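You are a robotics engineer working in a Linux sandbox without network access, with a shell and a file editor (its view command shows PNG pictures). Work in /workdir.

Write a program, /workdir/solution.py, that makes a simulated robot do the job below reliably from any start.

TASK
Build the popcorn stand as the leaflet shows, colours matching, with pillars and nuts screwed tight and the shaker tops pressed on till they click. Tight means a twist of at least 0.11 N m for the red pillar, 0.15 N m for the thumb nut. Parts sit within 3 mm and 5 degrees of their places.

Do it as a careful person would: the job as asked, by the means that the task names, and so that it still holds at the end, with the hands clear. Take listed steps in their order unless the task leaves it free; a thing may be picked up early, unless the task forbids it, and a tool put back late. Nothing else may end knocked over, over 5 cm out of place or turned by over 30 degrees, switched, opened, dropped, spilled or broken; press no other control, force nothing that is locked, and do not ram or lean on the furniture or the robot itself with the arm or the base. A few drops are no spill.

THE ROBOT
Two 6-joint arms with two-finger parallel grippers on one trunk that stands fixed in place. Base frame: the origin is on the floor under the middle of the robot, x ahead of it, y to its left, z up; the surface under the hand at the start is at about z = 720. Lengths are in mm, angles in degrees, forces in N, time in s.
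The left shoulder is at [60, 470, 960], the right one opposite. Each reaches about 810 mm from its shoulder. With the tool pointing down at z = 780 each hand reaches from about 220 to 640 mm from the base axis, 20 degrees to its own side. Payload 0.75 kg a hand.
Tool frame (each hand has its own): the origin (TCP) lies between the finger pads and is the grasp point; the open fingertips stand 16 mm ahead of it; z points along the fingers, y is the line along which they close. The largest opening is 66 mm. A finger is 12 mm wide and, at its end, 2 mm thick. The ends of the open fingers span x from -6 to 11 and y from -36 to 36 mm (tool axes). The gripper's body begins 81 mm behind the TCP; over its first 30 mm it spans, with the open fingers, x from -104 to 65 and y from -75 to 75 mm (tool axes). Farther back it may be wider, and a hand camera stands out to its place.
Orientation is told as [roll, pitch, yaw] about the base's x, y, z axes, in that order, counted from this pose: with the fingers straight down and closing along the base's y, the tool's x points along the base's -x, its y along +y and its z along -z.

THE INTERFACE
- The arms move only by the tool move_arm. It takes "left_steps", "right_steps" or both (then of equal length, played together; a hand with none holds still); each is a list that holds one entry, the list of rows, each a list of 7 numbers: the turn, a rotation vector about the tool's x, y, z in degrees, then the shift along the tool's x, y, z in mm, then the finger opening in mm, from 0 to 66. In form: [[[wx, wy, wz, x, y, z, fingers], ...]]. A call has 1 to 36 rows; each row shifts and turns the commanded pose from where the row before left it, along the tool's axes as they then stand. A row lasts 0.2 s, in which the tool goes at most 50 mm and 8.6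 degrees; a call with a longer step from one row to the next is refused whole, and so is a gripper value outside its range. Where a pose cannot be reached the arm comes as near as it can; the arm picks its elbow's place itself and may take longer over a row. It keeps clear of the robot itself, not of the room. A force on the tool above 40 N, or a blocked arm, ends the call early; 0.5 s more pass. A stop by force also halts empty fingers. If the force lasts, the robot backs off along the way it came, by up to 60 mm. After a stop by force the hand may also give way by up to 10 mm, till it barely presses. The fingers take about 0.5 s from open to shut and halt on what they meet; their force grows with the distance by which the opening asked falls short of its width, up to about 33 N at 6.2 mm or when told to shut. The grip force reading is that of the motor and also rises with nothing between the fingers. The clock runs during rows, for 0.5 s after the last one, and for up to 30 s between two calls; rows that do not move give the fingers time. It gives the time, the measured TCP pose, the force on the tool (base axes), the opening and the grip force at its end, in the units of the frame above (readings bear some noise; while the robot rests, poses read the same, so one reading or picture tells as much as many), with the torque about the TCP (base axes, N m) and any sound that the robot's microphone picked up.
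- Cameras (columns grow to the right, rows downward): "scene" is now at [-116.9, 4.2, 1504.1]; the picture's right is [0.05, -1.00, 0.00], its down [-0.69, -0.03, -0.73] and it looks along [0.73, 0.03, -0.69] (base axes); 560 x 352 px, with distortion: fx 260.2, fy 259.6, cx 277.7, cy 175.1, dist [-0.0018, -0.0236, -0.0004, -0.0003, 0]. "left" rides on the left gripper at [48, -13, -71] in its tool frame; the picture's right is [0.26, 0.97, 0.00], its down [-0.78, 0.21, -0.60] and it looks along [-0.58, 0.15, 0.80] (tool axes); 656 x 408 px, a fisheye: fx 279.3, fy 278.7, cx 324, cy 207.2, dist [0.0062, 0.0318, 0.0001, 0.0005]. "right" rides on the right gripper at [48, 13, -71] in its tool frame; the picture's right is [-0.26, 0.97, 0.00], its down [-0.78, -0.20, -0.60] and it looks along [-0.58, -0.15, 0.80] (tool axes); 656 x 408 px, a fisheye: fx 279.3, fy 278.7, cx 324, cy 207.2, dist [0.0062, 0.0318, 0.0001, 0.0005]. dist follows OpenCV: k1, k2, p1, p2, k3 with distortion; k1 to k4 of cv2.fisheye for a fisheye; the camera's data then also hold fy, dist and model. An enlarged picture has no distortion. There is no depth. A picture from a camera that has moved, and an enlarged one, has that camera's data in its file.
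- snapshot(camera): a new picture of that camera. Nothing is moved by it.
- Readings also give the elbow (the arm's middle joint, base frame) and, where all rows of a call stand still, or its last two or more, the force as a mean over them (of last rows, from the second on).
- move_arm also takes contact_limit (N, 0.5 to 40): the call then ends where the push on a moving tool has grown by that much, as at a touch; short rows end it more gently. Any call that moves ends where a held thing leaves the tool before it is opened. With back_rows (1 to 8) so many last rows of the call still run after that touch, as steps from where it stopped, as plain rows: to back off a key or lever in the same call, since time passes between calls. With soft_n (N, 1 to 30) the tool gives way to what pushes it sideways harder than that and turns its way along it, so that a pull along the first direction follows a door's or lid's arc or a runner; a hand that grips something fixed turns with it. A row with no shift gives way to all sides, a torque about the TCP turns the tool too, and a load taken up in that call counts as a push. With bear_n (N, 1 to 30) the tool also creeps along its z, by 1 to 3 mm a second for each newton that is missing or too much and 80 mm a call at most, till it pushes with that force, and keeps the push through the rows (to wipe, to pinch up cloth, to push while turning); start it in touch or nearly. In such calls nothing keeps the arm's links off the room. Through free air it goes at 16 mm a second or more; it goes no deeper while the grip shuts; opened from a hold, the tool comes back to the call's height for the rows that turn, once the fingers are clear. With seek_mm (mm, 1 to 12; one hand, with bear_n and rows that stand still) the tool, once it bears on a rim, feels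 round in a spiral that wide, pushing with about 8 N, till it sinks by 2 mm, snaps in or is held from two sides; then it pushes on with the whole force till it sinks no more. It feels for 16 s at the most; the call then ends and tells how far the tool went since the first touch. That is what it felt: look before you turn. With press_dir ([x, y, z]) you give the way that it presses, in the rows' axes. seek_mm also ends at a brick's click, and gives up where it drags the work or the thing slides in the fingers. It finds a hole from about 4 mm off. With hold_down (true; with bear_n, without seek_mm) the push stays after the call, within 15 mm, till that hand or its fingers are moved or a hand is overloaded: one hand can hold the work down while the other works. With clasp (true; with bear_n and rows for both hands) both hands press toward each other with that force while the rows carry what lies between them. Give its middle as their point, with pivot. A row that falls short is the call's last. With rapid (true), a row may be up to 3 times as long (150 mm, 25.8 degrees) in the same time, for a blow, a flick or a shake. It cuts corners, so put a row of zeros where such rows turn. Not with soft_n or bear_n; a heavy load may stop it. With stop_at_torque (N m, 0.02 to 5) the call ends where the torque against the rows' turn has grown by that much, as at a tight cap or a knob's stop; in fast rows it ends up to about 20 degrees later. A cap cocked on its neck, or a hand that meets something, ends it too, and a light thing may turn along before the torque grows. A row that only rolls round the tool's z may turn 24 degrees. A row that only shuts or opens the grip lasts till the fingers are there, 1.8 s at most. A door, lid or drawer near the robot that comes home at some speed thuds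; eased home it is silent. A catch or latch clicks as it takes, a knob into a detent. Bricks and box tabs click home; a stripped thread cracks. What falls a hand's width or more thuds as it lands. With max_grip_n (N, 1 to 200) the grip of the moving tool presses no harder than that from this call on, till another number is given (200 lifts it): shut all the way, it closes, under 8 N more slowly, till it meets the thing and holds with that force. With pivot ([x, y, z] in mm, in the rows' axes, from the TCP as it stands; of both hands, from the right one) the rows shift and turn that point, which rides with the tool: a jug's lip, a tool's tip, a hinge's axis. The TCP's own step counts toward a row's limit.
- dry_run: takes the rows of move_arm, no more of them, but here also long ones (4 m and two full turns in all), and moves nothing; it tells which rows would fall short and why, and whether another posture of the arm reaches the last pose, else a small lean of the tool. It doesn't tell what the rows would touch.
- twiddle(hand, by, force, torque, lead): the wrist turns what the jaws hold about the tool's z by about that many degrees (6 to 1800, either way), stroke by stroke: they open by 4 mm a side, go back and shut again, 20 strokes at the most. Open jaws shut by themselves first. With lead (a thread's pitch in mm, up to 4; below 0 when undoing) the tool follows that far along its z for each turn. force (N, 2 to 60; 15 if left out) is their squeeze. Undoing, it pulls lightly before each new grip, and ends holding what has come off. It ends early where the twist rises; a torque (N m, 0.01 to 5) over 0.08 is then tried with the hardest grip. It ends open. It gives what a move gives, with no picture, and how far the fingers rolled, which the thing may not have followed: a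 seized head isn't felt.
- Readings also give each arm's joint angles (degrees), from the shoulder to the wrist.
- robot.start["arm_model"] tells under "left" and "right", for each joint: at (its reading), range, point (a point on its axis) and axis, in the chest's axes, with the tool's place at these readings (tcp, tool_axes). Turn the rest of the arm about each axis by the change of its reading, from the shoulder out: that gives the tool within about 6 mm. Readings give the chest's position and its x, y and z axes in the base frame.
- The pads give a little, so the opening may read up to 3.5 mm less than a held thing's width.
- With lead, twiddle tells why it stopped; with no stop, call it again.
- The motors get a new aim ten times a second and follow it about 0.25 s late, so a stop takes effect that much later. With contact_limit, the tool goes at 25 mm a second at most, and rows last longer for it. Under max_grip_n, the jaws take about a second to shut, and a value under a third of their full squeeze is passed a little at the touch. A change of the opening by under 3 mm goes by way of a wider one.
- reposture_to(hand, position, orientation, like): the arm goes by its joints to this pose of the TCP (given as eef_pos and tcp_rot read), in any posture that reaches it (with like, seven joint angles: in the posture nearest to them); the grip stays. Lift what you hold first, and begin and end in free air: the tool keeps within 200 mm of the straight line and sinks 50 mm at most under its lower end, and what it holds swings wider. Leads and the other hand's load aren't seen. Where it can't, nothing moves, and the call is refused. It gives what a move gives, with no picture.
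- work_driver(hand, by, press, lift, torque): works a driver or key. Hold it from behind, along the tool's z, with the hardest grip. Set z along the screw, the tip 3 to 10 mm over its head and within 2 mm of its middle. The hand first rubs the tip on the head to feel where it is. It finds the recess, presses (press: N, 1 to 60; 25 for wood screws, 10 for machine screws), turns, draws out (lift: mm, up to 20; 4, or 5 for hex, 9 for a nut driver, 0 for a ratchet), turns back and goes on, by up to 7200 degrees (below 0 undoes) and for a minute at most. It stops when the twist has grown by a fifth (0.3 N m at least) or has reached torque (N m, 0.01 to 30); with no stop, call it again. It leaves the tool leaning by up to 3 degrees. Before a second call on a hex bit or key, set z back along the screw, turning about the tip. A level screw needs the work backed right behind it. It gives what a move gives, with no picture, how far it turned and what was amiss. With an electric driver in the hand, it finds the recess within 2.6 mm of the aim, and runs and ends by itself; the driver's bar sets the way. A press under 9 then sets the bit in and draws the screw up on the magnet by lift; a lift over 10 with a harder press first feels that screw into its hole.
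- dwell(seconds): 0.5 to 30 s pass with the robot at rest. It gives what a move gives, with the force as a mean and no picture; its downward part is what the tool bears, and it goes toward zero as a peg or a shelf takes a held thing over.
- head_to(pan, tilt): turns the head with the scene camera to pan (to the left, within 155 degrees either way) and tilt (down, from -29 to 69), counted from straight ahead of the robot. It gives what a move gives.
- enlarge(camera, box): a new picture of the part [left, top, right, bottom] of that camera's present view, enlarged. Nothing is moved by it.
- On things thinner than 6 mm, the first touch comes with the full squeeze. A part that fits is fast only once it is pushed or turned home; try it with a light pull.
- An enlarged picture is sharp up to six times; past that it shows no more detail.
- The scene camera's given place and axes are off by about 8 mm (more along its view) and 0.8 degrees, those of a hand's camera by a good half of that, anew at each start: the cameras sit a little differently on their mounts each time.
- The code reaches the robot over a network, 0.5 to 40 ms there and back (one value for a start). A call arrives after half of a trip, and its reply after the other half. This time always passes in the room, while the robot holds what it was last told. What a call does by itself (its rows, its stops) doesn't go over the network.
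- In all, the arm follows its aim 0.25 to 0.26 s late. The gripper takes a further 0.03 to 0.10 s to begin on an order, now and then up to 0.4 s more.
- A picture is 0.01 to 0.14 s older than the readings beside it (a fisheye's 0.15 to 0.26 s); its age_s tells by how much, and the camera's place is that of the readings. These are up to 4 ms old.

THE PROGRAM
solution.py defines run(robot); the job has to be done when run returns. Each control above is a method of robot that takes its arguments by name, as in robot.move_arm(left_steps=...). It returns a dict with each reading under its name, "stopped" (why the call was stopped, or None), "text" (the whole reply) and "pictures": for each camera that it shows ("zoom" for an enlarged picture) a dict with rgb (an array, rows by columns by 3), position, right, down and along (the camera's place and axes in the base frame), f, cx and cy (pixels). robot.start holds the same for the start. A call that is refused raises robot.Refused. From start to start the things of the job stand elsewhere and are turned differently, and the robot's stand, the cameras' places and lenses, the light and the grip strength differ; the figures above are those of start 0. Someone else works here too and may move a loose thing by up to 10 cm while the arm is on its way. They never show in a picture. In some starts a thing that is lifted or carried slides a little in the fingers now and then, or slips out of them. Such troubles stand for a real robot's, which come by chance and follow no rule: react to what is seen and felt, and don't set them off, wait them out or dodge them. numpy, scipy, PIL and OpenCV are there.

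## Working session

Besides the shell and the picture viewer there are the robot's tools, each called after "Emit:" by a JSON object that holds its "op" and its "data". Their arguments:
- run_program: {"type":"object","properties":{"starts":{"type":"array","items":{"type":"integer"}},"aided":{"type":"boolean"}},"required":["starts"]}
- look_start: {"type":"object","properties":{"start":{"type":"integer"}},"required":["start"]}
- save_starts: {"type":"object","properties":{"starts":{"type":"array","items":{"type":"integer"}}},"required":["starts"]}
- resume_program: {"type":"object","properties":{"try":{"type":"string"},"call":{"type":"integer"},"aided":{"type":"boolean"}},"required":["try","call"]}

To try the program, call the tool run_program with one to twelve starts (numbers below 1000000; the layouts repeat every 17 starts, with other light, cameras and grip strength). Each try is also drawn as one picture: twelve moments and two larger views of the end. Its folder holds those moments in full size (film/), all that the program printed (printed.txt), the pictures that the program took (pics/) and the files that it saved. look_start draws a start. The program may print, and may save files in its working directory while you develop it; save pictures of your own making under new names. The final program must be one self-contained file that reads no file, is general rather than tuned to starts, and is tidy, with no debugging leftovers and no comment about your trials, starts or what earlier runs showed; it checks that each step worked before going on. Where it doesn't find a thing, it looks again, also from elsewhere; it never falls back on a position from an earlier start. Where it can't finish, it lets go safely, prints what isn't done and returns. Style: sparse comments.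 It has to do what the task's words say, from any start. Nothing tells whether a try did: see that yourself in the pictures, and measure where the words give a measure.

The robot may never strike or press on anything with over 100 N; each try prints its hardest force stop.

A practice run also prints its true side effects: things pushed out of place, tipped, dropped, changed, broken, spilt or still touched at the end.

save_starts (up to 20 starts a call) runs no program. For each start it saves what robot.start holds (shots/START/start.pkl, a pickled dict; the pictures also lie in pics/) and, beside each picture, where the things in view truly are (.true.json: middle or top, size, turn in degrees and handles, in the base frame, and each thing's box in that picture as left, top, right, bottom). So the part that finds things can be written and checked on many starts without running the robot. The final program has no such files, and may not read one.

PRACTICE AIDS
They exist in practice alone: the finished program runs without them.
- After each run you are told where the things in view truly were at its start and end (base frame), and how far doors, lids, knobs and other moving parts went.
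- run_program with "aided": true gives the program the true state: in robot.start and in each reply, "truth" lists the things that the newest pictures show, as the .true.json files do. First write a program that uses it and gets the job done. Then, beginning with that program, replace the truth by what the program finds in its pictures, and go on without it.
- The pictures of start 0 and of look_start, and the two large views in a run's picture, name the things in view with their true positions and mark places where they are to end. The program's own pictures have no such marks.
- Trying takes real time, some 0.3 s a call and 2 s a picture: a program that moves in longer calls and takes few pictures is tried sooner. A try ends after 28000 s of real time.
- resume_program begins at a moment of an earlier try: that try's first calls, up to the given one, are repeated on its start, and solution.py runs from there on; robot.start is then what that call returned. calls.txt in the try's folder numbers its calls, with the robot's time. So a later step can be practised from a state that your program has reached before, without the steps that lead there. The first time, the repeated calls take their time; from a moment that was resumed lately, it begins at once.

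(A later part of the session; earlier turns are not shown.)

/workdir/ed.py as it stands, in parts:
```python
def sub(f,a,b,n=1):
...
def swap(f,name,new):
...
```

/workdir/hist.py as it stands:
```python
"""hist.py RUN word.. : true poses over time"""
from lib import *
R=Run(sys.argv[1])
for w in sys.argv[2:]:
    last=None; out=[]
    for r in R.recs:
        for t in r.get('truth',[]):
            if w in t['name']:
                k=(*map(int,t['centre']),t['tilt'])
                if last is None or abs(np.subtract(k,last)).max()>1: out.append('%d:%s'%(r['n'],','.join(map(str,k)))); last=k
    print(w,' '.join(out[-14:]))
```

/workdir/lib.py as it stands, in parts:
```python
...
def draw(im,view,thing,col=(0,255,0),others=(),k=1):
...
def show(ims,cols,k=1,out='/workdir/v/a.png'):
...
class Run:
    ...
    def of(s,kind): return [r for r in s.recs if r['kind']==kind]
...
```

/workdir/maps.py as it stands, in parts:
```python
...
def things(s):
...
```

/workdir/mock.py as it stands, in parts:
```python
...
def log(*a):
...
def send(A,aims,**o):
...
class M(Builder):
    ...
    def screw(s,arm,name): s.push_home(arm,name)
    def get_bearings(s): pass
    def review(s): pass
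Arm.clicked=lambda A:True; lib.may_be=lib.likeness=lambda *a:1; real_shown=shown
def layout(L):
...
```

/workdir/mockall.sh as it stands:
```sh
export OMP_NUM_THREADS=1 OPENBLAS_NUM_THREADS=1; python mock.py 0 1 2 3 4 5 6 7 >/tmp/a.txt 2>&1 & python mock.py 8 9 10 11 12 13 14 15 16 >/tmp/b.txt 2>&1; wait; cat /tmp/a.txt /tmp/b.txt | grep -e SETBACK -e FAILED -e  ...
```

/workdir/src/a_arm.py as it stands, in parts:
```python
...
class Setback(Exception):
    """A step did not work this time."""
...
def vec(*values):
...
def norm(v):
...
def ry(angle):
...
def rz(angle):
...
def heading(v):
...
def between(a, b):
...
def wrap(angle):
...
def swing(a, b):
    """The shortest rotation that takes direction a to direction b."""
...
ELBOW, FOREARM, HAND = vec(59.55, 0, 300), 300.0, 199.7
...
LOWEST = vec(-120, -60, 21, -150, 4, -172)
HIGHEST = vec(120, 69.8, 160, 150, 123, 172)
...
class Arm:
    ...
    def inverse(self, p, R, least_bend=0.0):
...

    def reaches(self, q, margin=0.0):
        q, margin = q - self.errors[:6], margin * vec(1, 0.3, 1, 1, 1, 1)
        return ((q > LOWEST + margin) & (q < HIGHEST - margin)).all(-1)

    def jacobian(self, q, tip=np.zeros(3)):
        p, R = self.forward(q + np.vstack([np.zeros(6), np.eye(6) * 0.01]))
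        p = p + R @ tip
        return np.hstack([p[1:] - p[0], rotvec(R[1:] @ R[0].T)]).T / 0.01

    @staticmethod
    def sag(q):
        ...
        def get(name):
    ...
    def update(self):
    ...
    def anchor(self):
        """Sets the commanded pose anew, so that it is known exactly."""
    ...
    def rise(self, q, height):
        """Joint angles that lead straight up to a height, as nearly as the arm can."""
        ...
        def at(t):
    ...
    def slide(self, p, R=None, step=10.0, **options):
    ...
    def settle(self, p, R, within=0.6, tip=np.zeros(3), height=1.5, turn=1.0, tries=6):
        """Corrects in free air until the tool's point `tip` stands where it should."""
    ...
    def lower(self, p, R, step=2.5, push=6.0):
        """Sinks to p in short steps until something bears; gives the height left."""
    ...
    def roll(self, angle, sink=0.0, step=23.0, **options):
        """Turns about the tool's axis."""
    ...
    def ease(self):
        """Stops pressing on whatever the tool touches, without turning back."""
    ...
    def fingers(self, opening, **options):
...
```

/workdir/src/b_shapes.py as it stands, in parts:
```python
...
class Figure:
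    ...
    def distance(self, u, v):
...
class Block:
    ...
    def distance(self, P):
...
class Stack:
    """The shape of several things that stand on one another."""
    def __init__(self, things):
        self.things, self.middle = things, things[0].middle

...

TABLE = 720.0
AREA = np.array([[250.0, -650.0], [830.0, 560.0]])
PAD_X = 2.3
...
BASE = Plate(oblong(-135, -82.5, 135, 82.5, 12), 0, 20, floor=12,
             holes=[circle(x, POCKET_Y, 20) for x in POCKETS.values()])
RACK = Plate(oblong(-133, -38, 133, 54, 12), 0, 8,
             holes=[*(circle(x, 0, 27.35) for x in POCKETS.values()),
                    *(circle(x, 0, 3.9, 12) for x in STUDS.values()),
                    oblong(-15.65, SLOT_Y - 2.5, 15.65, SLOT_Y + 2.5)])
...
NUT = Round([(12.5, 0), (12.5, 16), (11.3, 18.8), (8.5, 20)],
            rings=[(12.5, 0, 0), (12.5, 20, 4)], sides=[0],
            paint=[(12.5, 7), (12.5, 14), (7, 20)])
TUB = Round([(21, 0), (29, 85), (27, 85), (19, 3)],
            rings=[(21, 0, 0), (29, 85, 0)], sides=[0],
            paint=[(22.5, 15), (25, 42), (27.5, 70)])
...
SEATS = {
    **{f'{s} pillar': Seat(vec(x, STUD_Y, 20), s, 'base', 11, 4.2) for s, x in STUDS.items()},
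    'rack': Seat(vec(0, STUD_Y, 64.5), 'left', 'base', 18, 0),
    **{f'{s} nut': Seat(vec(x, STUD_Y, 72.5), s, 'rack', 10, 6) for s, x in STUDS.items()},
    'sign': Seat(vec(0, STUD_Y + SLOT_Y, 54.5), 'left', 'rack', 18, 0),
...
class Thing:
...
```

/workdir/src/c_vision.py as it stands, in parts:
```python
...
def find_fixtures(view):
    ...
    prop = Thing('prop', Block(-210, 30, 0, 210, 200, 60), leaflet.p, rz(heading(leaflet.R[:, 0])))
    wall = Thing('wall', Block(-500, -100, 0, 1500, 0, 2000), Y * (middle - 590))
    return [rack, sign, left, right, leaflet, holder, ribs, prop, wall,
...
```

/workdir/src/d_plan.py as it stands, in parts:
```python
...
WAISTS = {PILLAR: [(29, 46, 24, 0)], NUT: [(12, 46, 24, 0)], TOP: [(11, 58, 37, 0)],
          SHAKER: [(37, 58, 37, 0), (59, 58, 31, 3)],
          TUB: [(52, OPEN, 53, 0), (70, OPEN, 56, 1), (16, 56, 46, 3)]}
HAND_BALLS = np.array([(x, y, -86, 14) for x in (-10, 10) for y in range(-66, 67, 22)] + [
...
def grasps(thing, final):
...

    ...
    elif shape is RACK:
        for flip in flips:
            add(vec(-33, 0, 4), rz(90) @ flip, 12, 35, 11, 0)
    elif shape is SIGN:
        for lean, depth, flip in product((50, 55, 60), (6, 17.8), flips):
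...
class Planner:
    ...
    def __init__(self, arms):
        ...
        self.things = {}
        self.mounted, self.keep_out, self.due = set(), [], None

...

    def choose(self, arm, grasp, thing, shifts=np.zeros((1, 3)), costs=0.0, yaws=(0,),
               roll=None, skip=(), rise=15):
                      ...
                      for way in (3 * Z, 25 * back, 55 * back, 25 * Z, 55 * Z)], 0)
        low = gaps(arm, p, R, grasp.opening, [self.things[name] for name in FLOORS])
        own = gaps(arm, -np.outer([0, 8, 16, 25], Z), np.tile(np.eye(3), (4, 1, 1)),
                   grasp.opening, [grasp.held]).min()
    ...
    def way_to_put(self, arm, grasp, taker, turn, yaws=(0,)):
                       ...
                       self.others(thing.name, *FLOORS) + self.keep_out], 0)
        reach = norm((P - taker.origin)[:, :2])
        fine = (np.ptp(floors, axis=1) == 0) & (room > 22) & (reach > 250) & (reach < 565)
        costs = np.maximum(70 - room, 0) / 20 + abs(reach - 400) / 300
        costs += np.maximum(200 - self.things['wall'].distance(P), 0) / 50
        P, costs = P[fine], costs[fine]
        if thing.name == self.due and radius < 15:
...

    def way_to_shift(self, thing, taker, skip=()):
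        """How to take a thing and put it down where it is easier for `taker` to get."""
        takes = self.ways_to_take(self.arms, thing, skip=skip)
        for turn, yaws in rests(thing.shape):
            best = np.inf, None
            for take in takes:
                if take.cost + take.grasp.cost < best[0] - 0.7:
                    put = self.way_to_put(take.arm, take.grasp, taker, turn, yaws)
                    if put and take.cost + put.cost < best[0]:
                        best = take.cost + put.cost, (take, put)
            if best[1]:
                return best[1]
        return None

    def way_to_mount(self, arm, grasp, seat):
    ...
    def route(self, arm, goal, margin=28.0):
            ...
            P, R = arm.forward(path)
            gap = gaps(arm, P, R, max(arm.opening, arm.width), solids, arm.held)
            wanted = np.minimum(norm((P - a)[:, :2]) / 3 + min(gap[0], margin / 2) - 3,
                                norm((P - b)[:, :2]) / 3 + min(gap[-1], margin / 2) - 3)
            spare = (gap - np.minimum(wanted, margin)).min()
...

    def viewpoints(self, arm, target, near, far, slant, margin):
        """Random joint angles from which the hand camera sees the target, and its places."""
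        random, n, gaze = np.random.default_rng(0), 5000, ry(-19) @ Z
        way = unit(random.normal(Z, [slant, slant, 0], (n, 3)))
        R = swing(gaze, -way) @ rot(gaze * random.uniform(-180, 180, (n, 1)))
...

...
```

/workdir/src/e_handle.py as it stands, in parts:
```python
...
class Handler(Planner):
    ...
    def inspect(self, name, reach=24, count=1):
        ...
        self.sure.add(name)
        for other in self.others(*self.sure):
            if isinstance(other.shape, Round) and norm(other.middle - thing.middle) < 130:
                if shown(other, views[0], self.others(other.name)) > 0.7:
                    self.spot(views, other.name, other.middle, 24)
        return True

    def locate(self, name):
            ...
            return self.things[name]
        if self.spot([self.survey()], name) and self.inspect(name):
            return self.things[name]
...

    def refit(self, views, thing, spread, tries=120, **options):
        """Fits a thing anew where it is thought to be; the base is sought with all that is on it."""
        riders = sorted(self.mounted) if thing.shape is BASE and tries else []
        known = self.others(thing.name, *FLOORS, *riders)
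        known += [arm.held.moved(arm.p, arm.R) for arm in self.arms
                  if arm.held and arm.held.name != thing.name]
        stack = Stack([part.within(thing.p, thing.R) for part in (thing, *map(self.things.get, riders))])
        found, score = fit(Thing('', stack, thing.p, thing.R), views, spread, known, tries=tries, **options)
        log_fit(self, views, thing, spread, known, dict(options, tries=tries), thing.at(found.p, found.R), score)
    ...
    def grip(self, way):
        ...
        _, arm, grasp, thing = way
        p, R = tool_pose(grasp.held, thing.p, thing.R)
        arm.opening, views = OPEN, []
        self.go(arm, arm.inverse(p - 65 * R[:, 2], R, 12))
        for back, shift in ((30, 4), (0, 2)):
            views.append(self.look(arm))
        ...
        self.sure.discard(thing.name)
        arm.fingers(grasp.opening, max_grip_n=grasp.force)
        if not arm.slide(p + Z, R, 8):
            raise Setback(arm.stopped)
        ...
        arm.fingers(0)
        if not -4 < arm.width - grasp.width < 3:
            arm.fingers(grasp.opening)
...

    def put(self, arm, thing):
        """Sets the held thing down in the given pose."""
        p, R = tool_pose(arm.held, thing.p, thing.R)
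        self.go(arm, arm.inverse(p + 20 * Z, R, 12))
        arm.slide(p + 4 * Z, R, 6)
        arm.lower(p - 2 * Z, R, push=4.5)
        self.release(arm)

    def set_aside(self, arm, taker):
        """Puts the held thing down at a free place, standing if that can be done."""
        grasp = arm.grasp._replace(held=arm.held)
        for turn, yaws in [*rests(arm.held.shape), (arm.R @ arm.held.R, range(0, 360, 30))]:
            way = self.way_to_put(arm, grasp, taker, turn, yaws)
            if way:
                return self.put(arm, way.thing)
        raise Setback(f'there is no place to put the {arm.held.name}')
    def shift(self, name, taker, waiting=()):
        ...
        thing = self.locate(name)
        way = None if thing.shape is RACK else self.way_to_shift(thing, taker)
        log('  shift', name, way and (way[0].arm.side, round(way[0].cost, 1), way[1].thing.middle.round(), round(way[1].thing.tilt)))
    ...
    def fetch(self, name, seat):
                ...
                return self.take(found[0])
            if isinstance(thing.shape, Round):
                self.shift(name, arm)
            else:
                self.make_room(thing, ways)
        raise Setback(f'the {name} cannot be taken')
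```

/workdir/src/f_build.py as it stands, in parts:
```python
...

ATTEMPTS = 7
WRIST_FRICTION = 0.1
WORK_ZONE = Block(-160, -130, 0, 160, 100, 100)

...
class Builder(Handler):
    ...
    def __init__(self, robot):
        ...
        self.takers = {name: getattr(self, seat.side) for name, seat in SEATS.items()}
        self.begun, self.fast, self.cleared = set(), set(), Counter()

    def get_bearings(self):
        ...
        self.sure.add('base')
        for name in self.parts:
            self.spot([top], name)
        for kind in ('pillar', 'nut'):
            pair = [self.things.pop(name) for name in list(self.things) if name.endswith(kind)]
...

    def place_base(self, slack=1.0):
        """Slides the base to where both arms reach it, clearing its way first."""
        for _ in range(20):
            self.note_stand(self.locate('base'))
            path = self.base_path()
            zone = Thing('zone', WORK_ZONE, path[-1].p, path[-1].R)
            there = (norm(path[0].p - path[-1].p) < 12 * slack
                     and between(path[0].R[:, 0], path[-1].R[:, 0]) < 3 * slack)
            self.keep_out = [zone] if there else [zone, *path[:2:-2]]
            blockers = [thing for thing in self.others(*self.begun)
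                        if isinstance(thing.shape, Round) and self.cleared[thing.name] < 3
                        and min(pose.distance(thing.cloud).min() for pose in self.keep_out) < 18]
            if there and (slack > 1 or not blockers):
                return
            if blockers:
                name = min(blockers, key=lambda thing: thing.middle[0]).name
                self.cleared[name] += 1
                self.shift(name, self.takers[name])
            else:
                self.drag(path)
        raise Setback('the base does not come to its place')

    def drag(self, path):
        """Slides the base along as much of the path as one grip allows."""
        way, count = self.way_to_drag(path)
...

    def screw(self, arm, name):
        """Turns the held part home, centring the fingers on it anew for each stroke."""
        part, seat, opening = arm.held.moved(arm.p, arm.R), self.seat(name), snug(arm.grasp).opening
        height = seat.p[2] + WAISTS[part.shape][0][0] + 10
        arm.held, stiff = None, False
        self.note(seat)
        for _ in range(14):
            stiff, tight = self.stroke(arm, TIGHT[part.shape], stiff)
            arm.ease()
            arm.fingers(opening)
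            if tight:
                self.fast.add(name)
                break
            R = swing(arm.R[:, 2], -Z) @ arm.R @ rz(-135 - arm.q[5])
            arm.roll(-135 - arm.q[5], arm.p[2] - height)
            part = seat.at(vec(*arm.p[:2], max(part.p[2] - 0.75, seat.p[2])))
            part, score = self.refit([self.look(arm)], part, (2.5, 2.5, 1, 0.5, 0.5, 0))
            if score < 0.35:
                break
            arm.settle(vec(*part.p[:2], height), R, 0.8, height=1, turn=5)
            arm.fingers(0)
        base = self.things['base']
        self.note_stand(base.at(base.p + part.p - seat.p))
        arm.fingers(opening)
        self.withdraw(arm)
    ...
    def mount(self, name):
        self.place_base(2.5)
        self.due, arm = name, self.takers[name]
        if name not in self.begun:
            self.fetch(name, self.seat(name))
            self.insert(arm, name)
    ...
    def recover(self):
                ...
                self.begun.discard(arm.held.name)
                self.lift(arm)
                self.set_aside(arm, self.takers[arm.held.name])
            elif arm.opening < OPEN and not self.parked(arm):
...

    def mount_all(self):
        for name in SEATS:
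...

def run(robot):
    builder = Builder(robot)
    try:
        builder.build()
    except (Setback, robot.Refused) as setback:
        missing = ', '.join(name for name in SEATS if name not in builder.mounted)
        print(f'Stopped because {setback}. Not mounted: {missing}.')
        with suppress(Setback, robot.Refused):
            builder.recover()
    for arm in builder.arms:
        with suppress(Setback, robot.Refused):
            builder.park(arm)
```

```bash
cd /workdir; python - <<'E'
from ed import *
# --- wall
swap('a','reaches','''    def reaches(self, q, margin=0.0):
        q, spare = q - self.errors[:6], margin * vec(1, 0.3, 1, 1, 1, 1)
        return ((q > LOWEST + spare) & (q < HIGHEST - spare)).all(-1) & (self.bulge(q) < 55 - 2 * margin)

    def bulge(self, q):
        """How far an upper arm that leans back stands out to the side."""
        turn, lean = np.sin(np.radians([q[..., 0], q[..., 1]]))
        return self.sign * ELBOW[2] * turn * np.minimum(lean, 0)
''')
sub('d','''            gap = gaps(arm, P, R, max(arm.opening, arm.width), solids, arm.held)
''','''            gap = gaps(arm, P, R, max(arm.opening, arm.width), solids, arm.held)
            gap = np.minimum(gap, 95 - arm.bulge(path))
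''')
# --- grasps and puts
sub('d','(59, 58, 31, 3)','(59, 58, 34, 3)')
sub('e','if not -4 < arm.width - grasp.width < 3:','if not -5 < arm.width - grasp.width < 3.5:')
sub('d','''        for flip in flips:
            add(vec(-33, 0, 4), rz(90) @ flip, 12, 35, 11, 0)
''','''        for depth, flip in product((12, 13.5), flips):
            add(vec(-33, 0, 4), rz(90) @ flip, depth, 35, 11, 4 * (depth - 12))
''')
sub('d','''        reach = norm((P - taker.origin)[:, :2])
        fine = (np.ptp(floors, axis=1) == 0) & (room > 22) & (reach > 250) & (reach < 565)
        costs = np.maximum(70 - room, 0) / 20 + abs(reach - 400) / 300
        costs += np.maximum(200 - self.things['wall'].distance(P), 0) / 50
''','''        reach, aside = norm((P - taker.origin)[:, :2]), self.things['wall'].distance(P)
        fine = (np.ptp(floors, axis=1) == 0) & (room > 22) & (reach > 250) & (reach < 565)
        fine &= aside + radius < TABLE_WIDTH - 60
        costs = np.maximum(70 - room, 0) / 20 + abs(reach - 400) / 300 + np.maximum(200 - aside, 0) / 50
''')
sub('b','TABLE = 720.0\n','TABLE, TABLE_WIDTH = 720.0, 1200.0\n')
sub('c','Y * (middle - 590))','Y * (middle - TABLE_WIDTH / 2 + 10))')
swap('d','way_to_shift','''    def way_to_shift(self, thing, taker, skip=()):
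        """How to take a thing and put it down handier, for `taker` if that can be done at once."""
        takes = self.ways_to_take(self.arms, thing, skip=skip)
        for (turn, yaws), direct in product(rests(thing.shape), (True, False)):
            best = np.inf, None
            for take in takes:
                if take.cost + take.grasp.cost < best[0] - 0.7 and (direct or take.arm is not taker):
                    put = self.way_to_put(take.arm, take.grasp, taker if direct else take.arm, turn, yaws)
                    if put and take.cost + put.cost < best[0]:
                        best = take.cost + put.cost, (take, put)
            if best[1]:
                return best[1]
        return None
''')
swap('e','set_aside','''    def set_aside(self, arm, taker):
        """Puts the held thing down at a free place, standing if possible, or back where it was."""
        held, grasp = arm.held, arm.grasp._replace(held=arm.held)
        turns = [] if held.shape is RACK else [*rests(held.shape), (arm.R @ held.R, range(0, 360, 30))]
        ways = (self.way_to_put(arm, grasp, user, *turn) for turn in turns for user in (taker, arm))
        self.put(arm, next((way.thing for way in ways if way), self.parts[held.name]))
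''')
swap('e','put','''    def put(self, arm, thing):
        """Sets the held thing down in the given pose."""
        p, R = tool_pose(arm.held, thing.p, thing.R)
        self.go(arm, arm.rise(arm.inverse(p, R, 12), p[2] + 95)[-1])
        self.expect_calm(self.look(arm), thing)
        self.go(arm, arm.inverse(p + 20 * Z, R, 12))
        arm.slide(p + 4 * Z, R, 6)
        arm.lower(p - 2 * Z, R, push=4.5)
        self.release(arm)
''')
# --- keeping track of moved things
sub('d','self.mounted, self.keep_out, self.due = set(), [], None','self.begun, self.mounted = set(), set()\n        self.keep_out, self.due = [], None')
sub('f','self.begun, self.fast, self.cleared = set(), set(), Counter()','self.fast, self.unproven, self.cleared = set(), set(), Counter()')
swap('e','spot','''    def assembly(self, thing):
        """A thing as one shape with all that is mounted on it, and the things round it."""
        riders = sorted(self.mounted) if thing.shape is BASE else []
        known = self.others(thing.name, *riders)
        if not riders:
            return thing, known
        parts = [part.within(thing.p, thing.R) for part in (thing, *map(self.things.get, riders))]
        return Thing(thing.name, Stack(parts), thing.p, thing.R), known

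    def spot(self, views, name, centre=None, reach=0):
        """Searches pictures for a part and notes it; tells whether it was there."""
        thing = self.things.get(name) or self.parts[name]
        whole, known = self.assembly(thing)
        area = AREA if centre is None else (centre[:2] - reach, centre[:2] + reach)
        found, score = thing, 0
        if name in self.things:
            found, score = self.refit(views, thing, leeway(thing, known, 4), 150)
            score *= max(may_be(found, view) * min(2 * shown(found, view, known), 1) for view in views)
        if score < 0.75:
            find = find_round if isinstance(thing.shape, Round) else find_flat
            found, score = max((found, score), find(views, whole, known, area), key=lambda f: f[1])
        found = thing.at(found.p, found.R)
        log_spot(self, views, thing, known, area, found, score)
        there = score > (0.55 if thing.shape is BASE or thing.shape is NUT and reach else SEEN)
        if there:
            self.note(found)
        return there

    def loose(self, *but):
        return [thing for thing in self.others(*self.begun, *but) if isinstance(thing.shape, Round)]

    def missing(self, view, things):
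        """Loses those of the things that a picture should show and does not; tells if there were any."""
        count = len(self.things)
        for thing in things:
            if shown(thing, view, self.others(thing.name) + self.loads()) > 0.7:
                if not self.spot([view], thing.name, thing.middle, 24):
                    self.lose(thing)
        return len(self.things) < count

    def catch_up(self):
        """Looks over the whole table for the loose parts, which someone may have moved."""
        top = self.survey()
        self.missing(top, self.loose())
        for part in round_parts():
            if part.name not in {*self.things, *self.begun, *(load.name for load in self.loads())}:
                self.spot([top], part.name)
        return top

    def disturbed(self, view, thing):
        """Tells whether a neighbour of a thing has been moved, and if so finds it."""
        near = [other for other in self.loose(thing.name) if norm(other.middle - thing.middle) < 190]
        if moved := self.missing(view, near):
            self.catch_up()
        return moved and any(old.name not in self.things
                             or norm(self.things[old.name].middle - old.middle) > 10 for old in near)

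    def expect_calm(self, view, thing):
        if self.disturbed(view, thing):
            raise Setback(f'something near the {thing.name} has been moved')

    def loads(self):
        return [arm.held.moved(arm.p, arm.R) for arm in self.arms if arm.held]
''')
sub('e','''        for other in self.others(*self.sure):
            if isinstance(other.shape, Round) and norm(other.middle - thing.middle) < 130:
                if shown(other, views[0], self.others(other.name)) > 0.7:
                    self.spot(views, other.name, other.middle, 24)
''','''        self.disturbed(views[0], thing)
''')
swap('e','refit','''    def refit(self, views, thing, spread, tries=120, **options):
        """Fits a thing anew where it is thought to be."""
        whole, known = self.assembly(thing) if tries else (thing, self.others(thing.name))
        known = [other for other in known + self.loads() if other.name not in (thing.name, *FLOORS)]
        found, score = fit(whole, views, spread, known, tries=tries, **options)
        log_fit(self, views, thing, spread, known, dict(options, tries=tries), thing.at(found.p, found.R), score)
        return thing.at(found.p, found.R), score
''')
sub('b','self.things, self.middle = things, things[0].middle','self.things, self.middle, self.cloud = things, things[0].middle, things[0].cloud')
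E
grep -n "def locate" -A20 src/e_handle.py | head -5
```

```text
177:    def locate(self, name):
178-        """Makes sure where a part is, looking ever farther afield."""
179-        if name in self.sure or name in self.things and self.inspect(name):
180-            return self.things[name]
181-        if self.parts[name].p.any() and self.inspect(name, 130, 2) and self.inspect(name):
```

```bash
cd /workdir; python - <<'E'
from ed import *
swap('e','expect_calm','''    def expect_calm(self, arm, view, thing):
        q = arm.q
        if self.disturbed(view, thing):
            raise Setback(f'something near the {thing.name} has been moved')
        if self.parked(arm):
            self.go(arm, q)
''')
swap('e','put','''    def put(self, arm, thing):
        """Sets the held thing down in the given pose, after a look at the place."""
        p, R = tool_pose(arm.held, thing.p, thing.R)
        self.go(arm, arm.rise(arm.inverse(p, R, 12), p[2] + 95)[-1])
        view = self.look(arm)
        with suppress(Setback):
            self.check_hold(arm, view)
        self.expect_calm(arm, view, thing)
        p, R = tool_pose(arm.held, thing.p, thing.R)
        self.go(arm, arm.inverse(p + 20 * Z, R, 12))
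        arm.slide(p + 4 * Z, R, 6)
        arm.lower(p - 2 * Z, R, push=4.5)
        self.release(arm)
''')
sub('e','self.spot([self.survey()], name)','self.spot([self.catch_up()], name)')
sub('e','''            p, R = tool_pose(grasp.held, thing.p, thing.R)
            if back:
''','''            p, R = tool_pose(grasp.held, thing.p, thing.R)
            if back:
                self.expect_calm(arm, views[0], thing)
''')
sub('e','''        arm.fingers(grasp.opening, max_grip_n=grasp.force)
''','''        if isinstance(thing.shape, Round):
            p = p + Z * max(2.2 - self.headroom(arm, p[None], R[None], grasp)[0], 0)
        arm.fingers(grasp.opening, max_grip_n=grasp.force)
''')
sub('d','''        low = gaps(arm, p, R, grasp.opening, [self.things[name] for name in FLOORS])
''','''        low = self.headroom(arm, p, R, grasp)
''')
sub('d','''    def choose(self''','''    def headroom(self, arm, p, R, grasp):
        """How far the open fingers stay above the table and the boards."""
        return gaps(arm, p, R, grasp.opening, [self.things[name] for name in FLOORS])

    def choose(self''')
sub('d','''        random, n, gaze = np.random.default_rng(0), 5000, ry(-19) @ Z
''','''        random, n, gaze = self.random, 5000, ry(-19) @ Z
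''')
sub('d','''        self.keep_out, self.due = [], None
''','''        self.keep_out, self.due = [], None
        self.random = np.random.default_rng(0)
''')
sub('f','''        for name in self.parts:
            self.spot([top], name)
''','''        self.catch_up()
''')
swap('f','place_base','''    def place_base(self, slack=1.0):
        """Slides the base to where both arms reach it, clearing its way first."""
        for _ in range(30):
            self.note_stand(self.locate('base'))
            path = self.base_path()
            zone = Thing('zone', WORK_ZONE, path[-1].p, path[-1].R)
            there = (norm(path[0].p - path[-1].p) < 12 * slack
                     and between(path[0].R[:, 0], path[-1].R[:, 0]) < 3 * slack)
            self.keep_out = [zone] if there else [zone, *path[:2:-2]]
            blockers = [thing for thing in self.loose(self.due if there else None)
                        if self.cleared[thing.name] < 3
                        and min(pose.distance(thing.cloud).min() for pose in self.keep_out) < 16]
            if blockers:
                name = min(blockers, key=lambda thing: thing.middle[0]).name
                self.cleared[name] += 1
                self.shift(name, self.takers[name])
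            elif there:
                return
            elif all(map(self.parked, self.arms)):
                self.drag(path)
            else:
                self.catch_up()
        raise Setback('the base does not come to its place')
''')
swap('f','firm','')
sub('f','WRIST_FRICTION = 0.1\n','STIFF = 0.09\nPROOF_FACTORS = (1.45, 1.45, 1.3, 1.2, 1.1, 1.1)\n')
swap('f','stroke','''    def stroke(self, arm, turn, step, torque):
        """Turns the part in the fingers; tells whether it came to resist with that torque."""
        if not arm.roll(turn, turn / 360, step, stop_at_torque=torque) and 'torque' not in arm.stopped:
            raise Setback(arm.stopped)
        return bool(arm.stopped)

    def regrip(self, arm, part, deeper=0.0):
        """Lets go, turns back, and shuts the fingers centred on the part; gives the part."""
        seat, base = self.seat(part.name), self.things['base']
        height = seat.p[2] + WAISTS[part.shape][0][0] + 10
        arm.let_go(snug(arm.grasp).opening)
        R = swing(arm.R[:, 2], -Z) @ arm.R @ rz(-135 - arm.q[5])
        arm.roll(-135 - arm.q[5], arm.p[2] - height)
        part = seat.at(vec(*arm.p[:2], max(part.p[2] - 0.75, seat.p[2])))
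        part, score = self.refit([self.look(arm)], part, (3, 3, 1, 0.5, 0.5, 0), 200)
        if score < 0.35:
            raise Setback(f'the {part.name} is not between the fingers')
        self.note_stand(base.at(base.p + part.p - seat.p))
        arm.settle(vec(*part.p[:2], height - deeper), R, 0.8, height=0.6 if deeper else 1, turn=5)
        arm.fingers(0)
        return part
''')
swap('f','screw','''    def screw(self, arm, name):
        """Turns the held part until it is stiff, then with a deeper grip until it proves tight."""
        part, factors, tight = arm.held.moved(arm.p, arm.R), list(PROOF_FACTORS), False
        arm.held = None
        self.note(self.seat(name))
        for _ in range(20):
            if self.stroke(arm, max(135 - arm.q[5], 10), 14, STIFF):
                part = self.regrip(arm, part, min(7.5 - len(factors) / 2, 5.5))
                tight = self.stroke(arm, 23.9, 4, factors.pop(0) * TIGHT[part.shape])
                log('  stroke test', tight, arm.width)
            if tight or not factors:
                break
            part = self.regrip(arm, part)
        else:
            raise Setback(f'the {name} does not grow tight')
        if tight:
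            # A stop leaves the wrist twisting backward.
            arm.roll(5)
        else:
            self.unproven.add(name)
        self.fast.add(name)
        arm.let_go(snug(arm.grasp).opening)
        self.withdraw(arm)
''')
swap('a','ease','''    def let_go(self, opening):
        """Stops pressing on whatever the tool touches, without turning back, and opens."""
        self.send([np.r_[(self.raw - self.sag(self.raw) + self.bias)[:5], self.aim[5]]])
        self.fingers(opening)
        if self.adrift:
            self.anchor()
''')
sub('e','''        arm.ease()
        arm.fingers(opening or arm.grasp.opening)
''','''        arm.let_go(opening or arm.grasp.opening)
''')
sub('f','''                self.lift(arm)
                self.set_aside''','''                if arm.p[2] < TABLE + 200:
                    self.lift(arm)
                self.set_aside''')
sub('f','''                arm.ease()
                arm.fingers(max(arm.opening, arm.width + 12))
''','''                arm.let_go(max(arm.opening, arm.width + 12))
''')
sub('f','''        self.place_base(2.5)
        self.due, arm = name, self.takers[name]
''','''        self.due, arm = name, self.takers[name]
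        self.place_base(2.5)
''')
sub('f','ATTEMPTS = 7','ATTEMPTS = 10')
swap('f','run','''def run(robot):
    builder = Builder(robot)
    try:
        builder.build()
    except (Setback, robot.Refused) as setback:
        missing = ', '.join(name for name in SEATS if name not in builder.mounted)
        print(f'Stopped because {setback}. Not mounted: {missing}.')
    for name in sorted(builder.unproven):
        print(f'The {name} is turned home, but the fingers slipped before it proved tight.')
    with suppress(Setback, robot.Refused):
        builder.persist(builder.retire)
''')
sub('f','''    def mount_all(self):''','''    def retire(self):
        """Puts down whatever is held and takes both hands clear."""
        if any(arm.opening == 0 for arm in self.arms):
            self.recover()
        for arm in self.arms:
            self.park(arm)

    def mount_all(self):''')
sub('mock.py','''    def get_bearings(s): pass''','''    def get_bearings(s): pass
    def survey(s):
        for A in s.arms: s.park(A)''')
sub('sm.py',"""            v=re.findall(r'-?\\d\\.\\d*',l)
            if 'test' in l: cur.append('Tok')
            if v: cur.append('T'+v[-1]+'/%d'%len(v))
""","""            cur.append(w[2][0]+w[3])
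""")
E
grep -n "ease()" src/[a-f]_*.py; sed -n 1,16p src/f_build.py; time bash mockall.sh
```

```text
# ---------------------------------------------------------------- building

ATTEMPTS = 10
STIFF = 0.09
PROOF_FACTORS = (1.45, 1.45, 1.3, 1.2, 1.1, 1.1)
WORK_ZONE = Block(-160, -130, 0, 160, 100, 100)


class Builder(Handler):
    """Carries out the leaflet's steps."""

    def __init__(self, robot):
        super().__init__(robot)
        self.takers = {name: getattr(self, seat.side) for name, seat in SEATS.items()}
L 0 cpu 29 robot 538
L 1 cpu 21 robot 546
L 2 cpu 29 robot 573
L 3 cpu 25 robot 617
L 4 cpu 39 robot 670
L 5 cpu 22 robot 582
 UNREACH travel None -8. 71. 23. -13. 109. -8.
L 6 cpu 20 robot 567
L 7 cpu 25 robot 556
L 8 cpu 70 robot 544
 SETBACK the blue top cannot be reached mount>fetch>shift>make_room 
 FAILED
L 9 cpu 26 robot 580
L 10 cpu 20 robot 578
L 11 cpu 21 robot 562
L 12 cpu 101 robot 419
 SETBACK the red tub cannot be reached mount>fetch>shift>make_room 
 FAILED
L 13 cpu 31 robot 618
L 14 cpu 15 robot 522
L 15 cpu 28 robot 573
L 16 cpu 24 robot 570
real	5m58.726s
user	9m23.197s
sys	0m7.251s
```

```bash
cd /workdir; python sm.py 036_start63 | cut -c1-900; python hist.py 036_start63 "red striped"; python hist.py 036_start59 "blue shaker top"; grep -h "shift red tub" runs/036_start63/log.txt; grep -h "shift blue top" runs/036_start59/log.txt; sed -n '/^L 12/,/^L 13/p' /tmp/b.txt | cut -c1-150;  sed -n '/^L 5/,/^L 6/p' /tmp/a.txt | cut -c1-150
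```

```text
== runs/036_start63
red striped 15:741,-245,745,84 929:739,-246,789,85 944:368,-470,744,85 965:370,-470,797,86 977:369,-456,763,0 990:370,-455,814,1 993:333,-85,858,1 996:334,-85,840,1 1018:335,-85,783,0
blue shaker top 19:675,-395,737,0 1125:675,-397,786,0 1138:351,-294,728,0 1153:352,-292,781,1 1156:260,49,827,1 1160:259,53,811,1 1182:261,53,796,0
  shift red tub ('right', np.float64(11.2), array([ 370., -470.,  745.]), 85)
  shift red tub ('right', np.float64(4.2), array([ 370., -455.,  762.]), 0)
  shift blue top ('right', np.float64(0.5), array([ 355., -290.,  728.]), 0)
L 12 cpu 101 robot 419
     shift blue top ('right', (3.9), ([ 445., -365.,  737.]), 0)
     drag right 70 of 70
     shift right pillar ('left', (0.8), ([ 267., -145.,  771.]), 0)
     shift right nut ('left', (2.4), ([460., -80., 730.]), 0)
     shift blue tub ('right', (2.1), ([ 505., -125.,  762.]), 0)
     shift red tub None
     SETBACK the red tub cannot be reached mount>fetch>shift>make_room 
     FAILED
L 13 cpu 31 robot 618
L 5 cpu 22 robot 582
     shift left pillar ('left', (0.0), ([445., 370., 751.]), 0)
     shift right pillar ('right', (0.4), ([ 430., -410.,  760.]), 0)
     drag right 42 of 42
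     shift right nut ('left', (3.7), ([460., -80., 730.]), 0)
     shift blue tub ('right', (2.3), ([ 550., -335.,  772.]), 0)
     shift blue shaker ('right', (3.7), ([ 460., -470.,  762.]), 0)
     UNREACH travel None [ -8.  71.  23. -13. 109.  -8.]
     shift yellow shaker ('right', (1.2), ([ 460., -470.,  762.]), 0)
     shift yellow top ('right', (2.1), ([ 460., -470.,  737.]), 0)
   hidden right nut
L 6 cpu 20 robot 567Traceback (most recent call last):
  File "/workdir/sm.py", line 15, in <module>
    cur.append(w[2][0]+w[3])
                       ~^^^
IndexError: list index out of range
```

```bash
cd /workdir; export OMP_NUM_THREADS=1; sed -i "s/cur.append(w\[2\]\[0\]+w\[3\])/cur.append(w[-2][0]+w[-1])/" sm.py; python - <<'E'
from lib import *
import lib
R=Run('036_start63'); ims=[]
for r in R.of('fit'):
    if r['thing'].name=='red tub' and 905<r['n']<932:
        v=R.view(r['views'][-1]); im=v.rgb.copy()
        for t in r['known']+[r['found']]:
            if t.name in('leaflet','red tub'): draw(im,v,t)
        ims.append(im); f=r['found']; print(r['n'],r['who'],round(r['score'],2),f.middle,f.R[:,2])
        L=[t for t in r['known'] if t.name=='leaflet'][0]
print(L.p,L.R[:,0],L.R[:,1])
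show(ims[:4],2)
E
```

```text
913 spot 0.62 [ 742.49 -245.96  744.16] [0.95 0.29 0.1 ]
917 grip 0.84 [ 741.79 -242.79  743.14] [0.95 0.29 0.09]
920 grip 0.85 [ 741.46 -243.41  744.83] [0.95 0.29 0.1 ]
929 check_hold 0.96 [ 740.01 -244.7   789.7 ] [0.95 0.28 0.09]
[692.53  -4.74 724.09] [ 0. -1. -0.] [0.44 0.   0.9 ]
```

View /workdir/v/a.png

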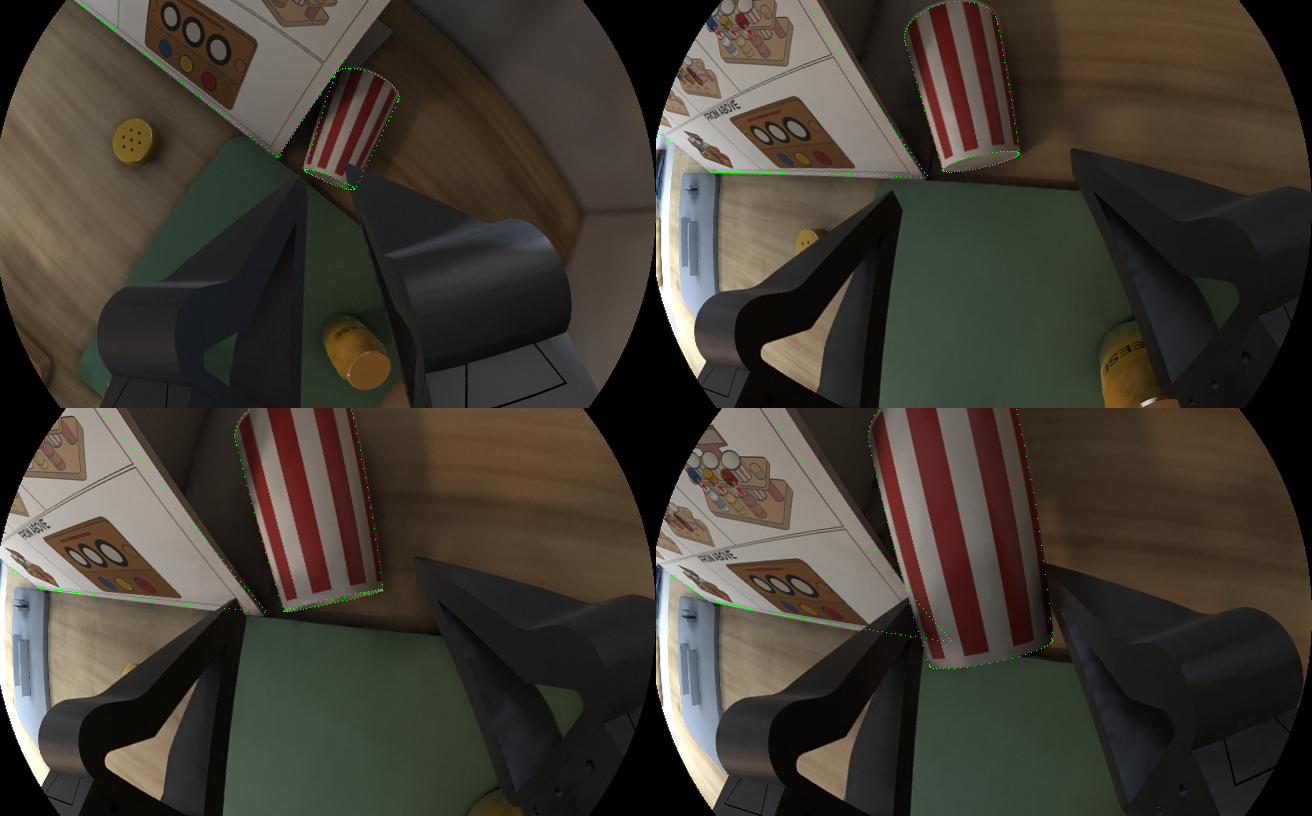

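```bash
cd /workdir; export OMP_NUM_THREADS=1; cat >> lib.py <<'E'
def restore(R,n):
    "a Builder in the state of the step before call n"
    S=[s for s in R.of('state') if s['n']<=n][-1]
    class Rob:
        start=pickle.load(open('/workdir/runs/025_start46/d.pkl','rb'))['start']
        class Refused(Exception): pass
    B=Builder(Rob()); vars(B).update(S['B']); B.things=dict(B.things)
    for A,a in zip(B.arms,S['arms']): vars(A).update(a)
    return B
E
cat > t6.py <<'E'
from lib import *
import lib
R=Run('036_start63'); B=restore(R,913)
t=[r for r in R.of('spot') if r['n']==913][0]['found']
if len(sys.argv)>1: WAISTS[TUB].append((7,51,44,5))
for dy in (-4,0,4,8,12):
    o=[]
    for dx in(-4,4):
        th=t.at(t.p+[dx,dy,0]); w=B.ways_to_take(B.arms,th); s=B.way_to_shift(th,B.right)
        o.append((len(w),s and round(float(s[0].cost),1)))
    print(dy,o)
E
(python t6.py > /tmp/a.txt & python t6.py x >/tmp/b.txt; wait); paste /tmp/a.txt /tmp/b.txt
```

```text
-4 [(26, 9.6), (21, 10.1)]	-4 [(54, 9.6), (46, 10.1)]
0 [(25, 11.3), (20, 11.3)]	0 [(52, 11.3), (45, 11.3)]
4 [(24, 13.4), (20, 13.6)]	4 [(50, 13.4), (45, 13.6)]
8 [(4, 18.5), (3, 18.8)]	8 [(28, 14.2), (27, 14.9)]
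12 [(0, None), (0, None)]	12 [(15, 16.3), (7, 20.1)]
```

```bash
cd /workdir; export OMP_NUM_THREADS=1; python - <<'E'
from ed import *
sub('d','(16, 56, 46, 3)]}','(16, 56, 46, 3), (7, 51, 44, 5)]}')
E
python - <<'E'
from lib import *
import lib
R=Run('036_start7'); got={}
lib.log_spot=lambda B,views,thing,known,area,found,score: got.update(f=found,s=score); lib.log_fit=lambda *a:None
for r in R.of('spot'):
    if r['thing'].name=='base' and 830<r['n']<900:
        B=restore(R,833); B.lose(B.things['base']); c=(r['area'][0]+r['area'][1])/2; reach=(r['area'][1]-r['area'][0])[0]/2; t=time.time()
        B.spot([R.view(v) for v in r['views']],'base',*((c,reach) if reach<200 else ()))
        print(r['n'],reach,round(r['score'],2),'->',round(got['s'],2),got['f'].middle-r['true']['centre'],wrap(heading(got['f'].R[:,0])-r['true']['yaw']).round(),round(time.time()-t))
E
python build.py dev most=14
```

```text
836 24.0 0.58 -> 0.84 [-3.43 -1.06 -6.91] 0.0 3
856 24.0 0.16 -> 0.8 [-3.42 -1.67 -6.87] -0.0 2
862 130.0 0.4 -> 0.77 [-3.62 -1.48 -6.37] -1.0 5
874 290.0 0.84 -> 0.91 [-2.6  -0.05 -7.72] -1.0 32
877 24.0 0.33 -> 0.83 [-3.65 -0.81 -6.78] -1.0 1
881 150.0 0.49 -> 0.29 [541.62 -42.62  -2.74] 180.0 24
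887 24.0 0.34 -> 0.18 [ 260.75 -302.42   15.53] -2.0 6
891 150.0 0.52 -> 0.28 [ 445.66 -297.35   -9.34] -1.0 25
898 24.0 0.44 -> 0.21 [ 445.59 -304.49  -18.57] -1.0 3
2120 lines
```

Emit:
{"op": "run_program", "data": {"starts": [7,62,52], "aided": true}}

```text
start 7: the program ran to its end; ended at 1926 s after 1646 calls; force stops 0; side effects: none; picture: runs/039_start7/film.png
truly, at the start (base frame, mm): popcorn stand base middle [537.0, 1.0, 736.0], turned -81.0 degrees; tub rack middle [558.0, 295.0, 749.0], turned -90.0 degrees; popcorn sign middle [658.0, 295.0, 775.0], turned -90.0 degrees; blue striped popcorn tub middle [786.0, -392.0, 763.0], turned 174.0 degrees; salt shaker middle [564.0, -495.0, 739.0], turned -178.0 degrees; yellow striped popcorn tub middle [611.0, -344.0, 772.0], turned -150.0 degrees; cheese shaker middle [420.0, -526.0, 753.0], turned -94.0 degrees; red striped popcorn tub middle [448.0, -248.0, 772.0], turned -129.0 degrees; chilli shaker middle [581.0, -187.0, 762.0], turned -128.0 degrees; red pillar middle [439.0, 468.0, 751.0], turned -133.0 degrees; thumb nut middle [376.0, 90.0, 730.0], turned 2.0 degrees; red pillar middle [478.0, 350.0, 760.0], turned -96.0 degrees; thumb nut middle [391.0, 402.0, 730.0], turned -136.0 degrees; blue shaker top middle [347.0, -428.0, 728.0], turned -11.0 degrees; yellow shaker top middle [349.0, -214.0, 728.0], turned 94.0 degrees; red shaker top middle [323.0, -362.0, 728.0], turned 173.0 degrees
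truly, at the end (base frame, mm): popcorn stand base middle [311.0, -33.0, 736.0], turned -91.0 degrees; tub rack middle [341.0, -34.0, 788.0], turned -91.0 degrees; popcorn sign middle [372.0, -34.0, 820.0], turned -91.0 degrees; blue striped popcorn tub middle [333.0, 33.0, 783.0], turned -45.0 degrees; salt shaker middle [259.0, 33.0, 765.0], turned -26.0 degrees; yellow striped popcorn tub middle [333.0, -33.0, 783.0], turned -100.0 degrees; cheese shaker middle [259.0, -32.0, 765.0], turned 36.0 degrees; red striped popcorn tub middle [331.0, -101.0, 783.0], turned 48.0 degrees; chilli shaker middle [258.0, -98.0, 765.0], turned -129.0 degrees; red pillar middle [336.0, 85.0, 771.0], turned -104.0 degrees; thumb nut middle [331.0, -153.0, 802.0], turned -82.0 degrees; red pillar middle [331.0, -153.0, 771.0], turned 153.0 degrees; thumb nut middle [336.0, 85.0, 802.0], turned -84.0 degrees; blue shaker top middle [259.0, 33.0, 796.0], turned 41.0 degrees; yellow shaker top middle [259.0, -32.0, 796.0], turned 141.0 degrees; red shaker top middle [258.0, -98.0, 796.0], turned -118.0 degrees
t 1925.9 ['653 row 1 steps farther than a row can; nothing moved', '691 row 1 steps farther than a row can; nothing moved', '728 row 1 steps farther than a row can; nothing moved', '898 row 1 steps farther than a row can; nothing moved', '921 the fingers did not shut on the right nut', '943 the fingers did not shut on the right nut', '966 the fingers did not shut on the right nut', '993 row 1 steps farther than a row can; nothing moved', '1016 the fingers did not shut on the right nut', '1038 the fingers did not shut on the right nut']

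start 62: the program ran to its end; ended at 1966 s after 1647 calls; force stops 0; side effects: none; picture: runs/039_start62/film.png
truly, at the start (base frame, mm): popcorn stand base middle [537.0, -15.0, 736.0], turned -93.0 degrees; tub rack middle [558.0, 295.0, 749.0], turned -90.0 degrees; popcorn sign middle [658.0, 295.0, 775.0], turned -90.0 degrees; blue striped popcorn tub middle [421.0, -282.0, 772.0], turned -117.0 degrees; salt shaker middle [519.0, -202.0, 762.0], turned -48.0 degrees; yellow striped popcorn tub middle [792.0, -298.0, 763.0], turned -34.0 degrees; cheese shaker middle [369.0, -365.0, 753.0], turned 103.0 degrees; red striped popcorn tub middle [599.0, -359.0, 772.0], turned -42.0 degrees; chilli shaker middle [371.0, 31.0, 753.0], turned 158.0 degrees; red pillar middle [366.0, 367.0, 732.0], turned -89.0 degrees; thumb nut middle [359.0, 221.0, 730.0], turned 14.0 degrees; red pillar middle [366.0, 424.0, 751.0], turned -80.0 degrees; thumb nut middle [474.0, 416.0, 739.0], turned -104.0 degrees; blue shaker top middle [350.0, -166.0, 728.0], turned -140.0 degrees; yellow shaker top middle [605.0, -506.0, 728.0], turned 4.0 degrees; red shaker top middle [486.0, -526.0, 728.0], turned 50.0 degrees
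truly, at the end (base frame, mm): popcorn stand base middle [308.0, -25.0, 736.0], turned -94.0 degrees; tub rack middle [337.0, -28.0, 788.0], turned -94.0 degrees; popcorn sign middle [371.0, -31.0, 820.0], turned -94.0 degrees; blue striped popcorn tub middle [335.0, 37.0, 783.0], turned -50.0 degrees; salt shaker middle [260.0, 45.0, 765.0], turned 15.0 degrees; yellow striped popcorn tub middle [331.0, -27.0, 783.0], turned 93.0 degrees; cheese shaker middle [255.0, -21.0, 765.0], turned -147.0 degrees; red striped popcorn tub middle [326.0, -94.0, 783.0], turned -7.0 degrees; chilli shaker middle [251.0, -88.0, 765.0], turned 164.0 degrees; red pillar middle [322.0, -145.0, 771.0], turned -123.0 degrees; thumb nut middle [322.0, -145.0, 802.0], turned 147.0 degrees; red pillar middle [338.0, 92.0, 771.0], turned -31.0 degrees; thumb nut middle [338.0, 92.0, 802.0], turned -93.0 degrees; blue shaker top middle [260.0, 45.0, 796.0], turned -103.0 degrees; yellow shaker top middle [255.0, -21.0, 796.0], turned 70.0 degrees; red shaker top middle [251.0, -88.0, 796.0], turned 136.0 degrees
t 1965.6 ['613 row 1 steps farther than a row can; nothing moved', '905 row 1 steps farther than a row can; nothing moved', '935 row 1 steps farther than a row can; nothing moved', '1086 the sign is not home and fast']

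start 52: the program ran to its end; ended at 1577 s after 1288 calls; force stops 0; side effects: none; picture: runs/039_start52/film.png
truly, at the start (base frame, mm): popcorn stand base middle [439.0, -8.0, 736.0], turned -145.0 degrees; tub rack middle [558.0, 295.0, 749.0], turned -90.0 degrees; popcorn sign middle [658.0, 295.0, 775.0], turned -90.0 degrees; blue striped popcorn tub middle [673.0, -264.0, 772.0], turned 14.0 degrees; salt shaker middle [796.0, -381.0, 753.0], turned -94.0 degrees; yellow striped popcorn tub middle [592.0, -271.0, 772.0], turned 1.0 degrees; cheese shaker middle [500.0, -421.0, 762.0], turned -88.0 degrees; red striped popcorn tub middle [462.0, -323.0, 772.0], turned 178.0 degrees; chilli shaker middle [504.0, -195.0, 762.0], turned -59.0 degrees; red pillar middle [360.0, 204.0, 732.0], turned 104.0 degrees; thumb nut middle [461.0, 394.0, 739.0], turned 133.0 degrees; red pillar middle [357.0, 408.0, 751.0], turned -155.0 degrees; thumb nut middle [424.0, 455.0, 730.0], turned 57.0 degrees; blue shaker top middle [630.0, -475.0, 728.0], turned 58.0 degrees; yellow shaker top middle [330.0, -317.0, 728.0], turned 119.0 degrees; red shaker top middle [398.0, -227.0, 734.0], turned -81.0 degrees
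truly, at the end (base frame, mm): popcorn stand base middle [306.0, -32.0, 736.0], turned -92.0 degrees; tub rack middle [336.0, -33.0, 788.0], turned -92.0 degrees; popcorn sign middle [370.0, -33.0, 820.0], turned -92.0 degrees; blue striped popcorn tub middle [330.0, 32.0, 783.0], turned 84.0 degrees; salt shaker middle [256.0, 36.0, 765.0], turned 55.0 degrees; yellow striped popcorn tub middle [329.0, -32.0, 783.0], turned 37.0 degrees; cheese shaker middle [254.0, -30.0, 765.0], turned -160.0 degrees; red striped popcorn tub middle [327.0, -100.0, 783.0], turned -157.0 degrees; chilli shaker middle [251.0, -96.0, 765.0], turned -61.0 degrees; red pillar middle [325.0, -152.0, 771.0], turned 8.0 degrees; thumb nut middle [325.0, -152.0, 802.0], turned -173.0 degrees; red pillar middle [332.0, 86.0, 771.0], turned -88.0 degrees; thumb nut middle [332.0, 86.0, 802.0], turned 82.0 degrees; blue shaker top middle [256.0, 36.0, 796.0], turned 127.0 degrees; yellow shaker top middle [254.0, -30.0, 796.0], turned -165.0 degrees; red shaker top middle [251.0, -96.0, 796.0], turned -68.0 degrees
t 1576.8 ['15 there is no free way for the arm', '710 the right nut is not between the fingers']
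```

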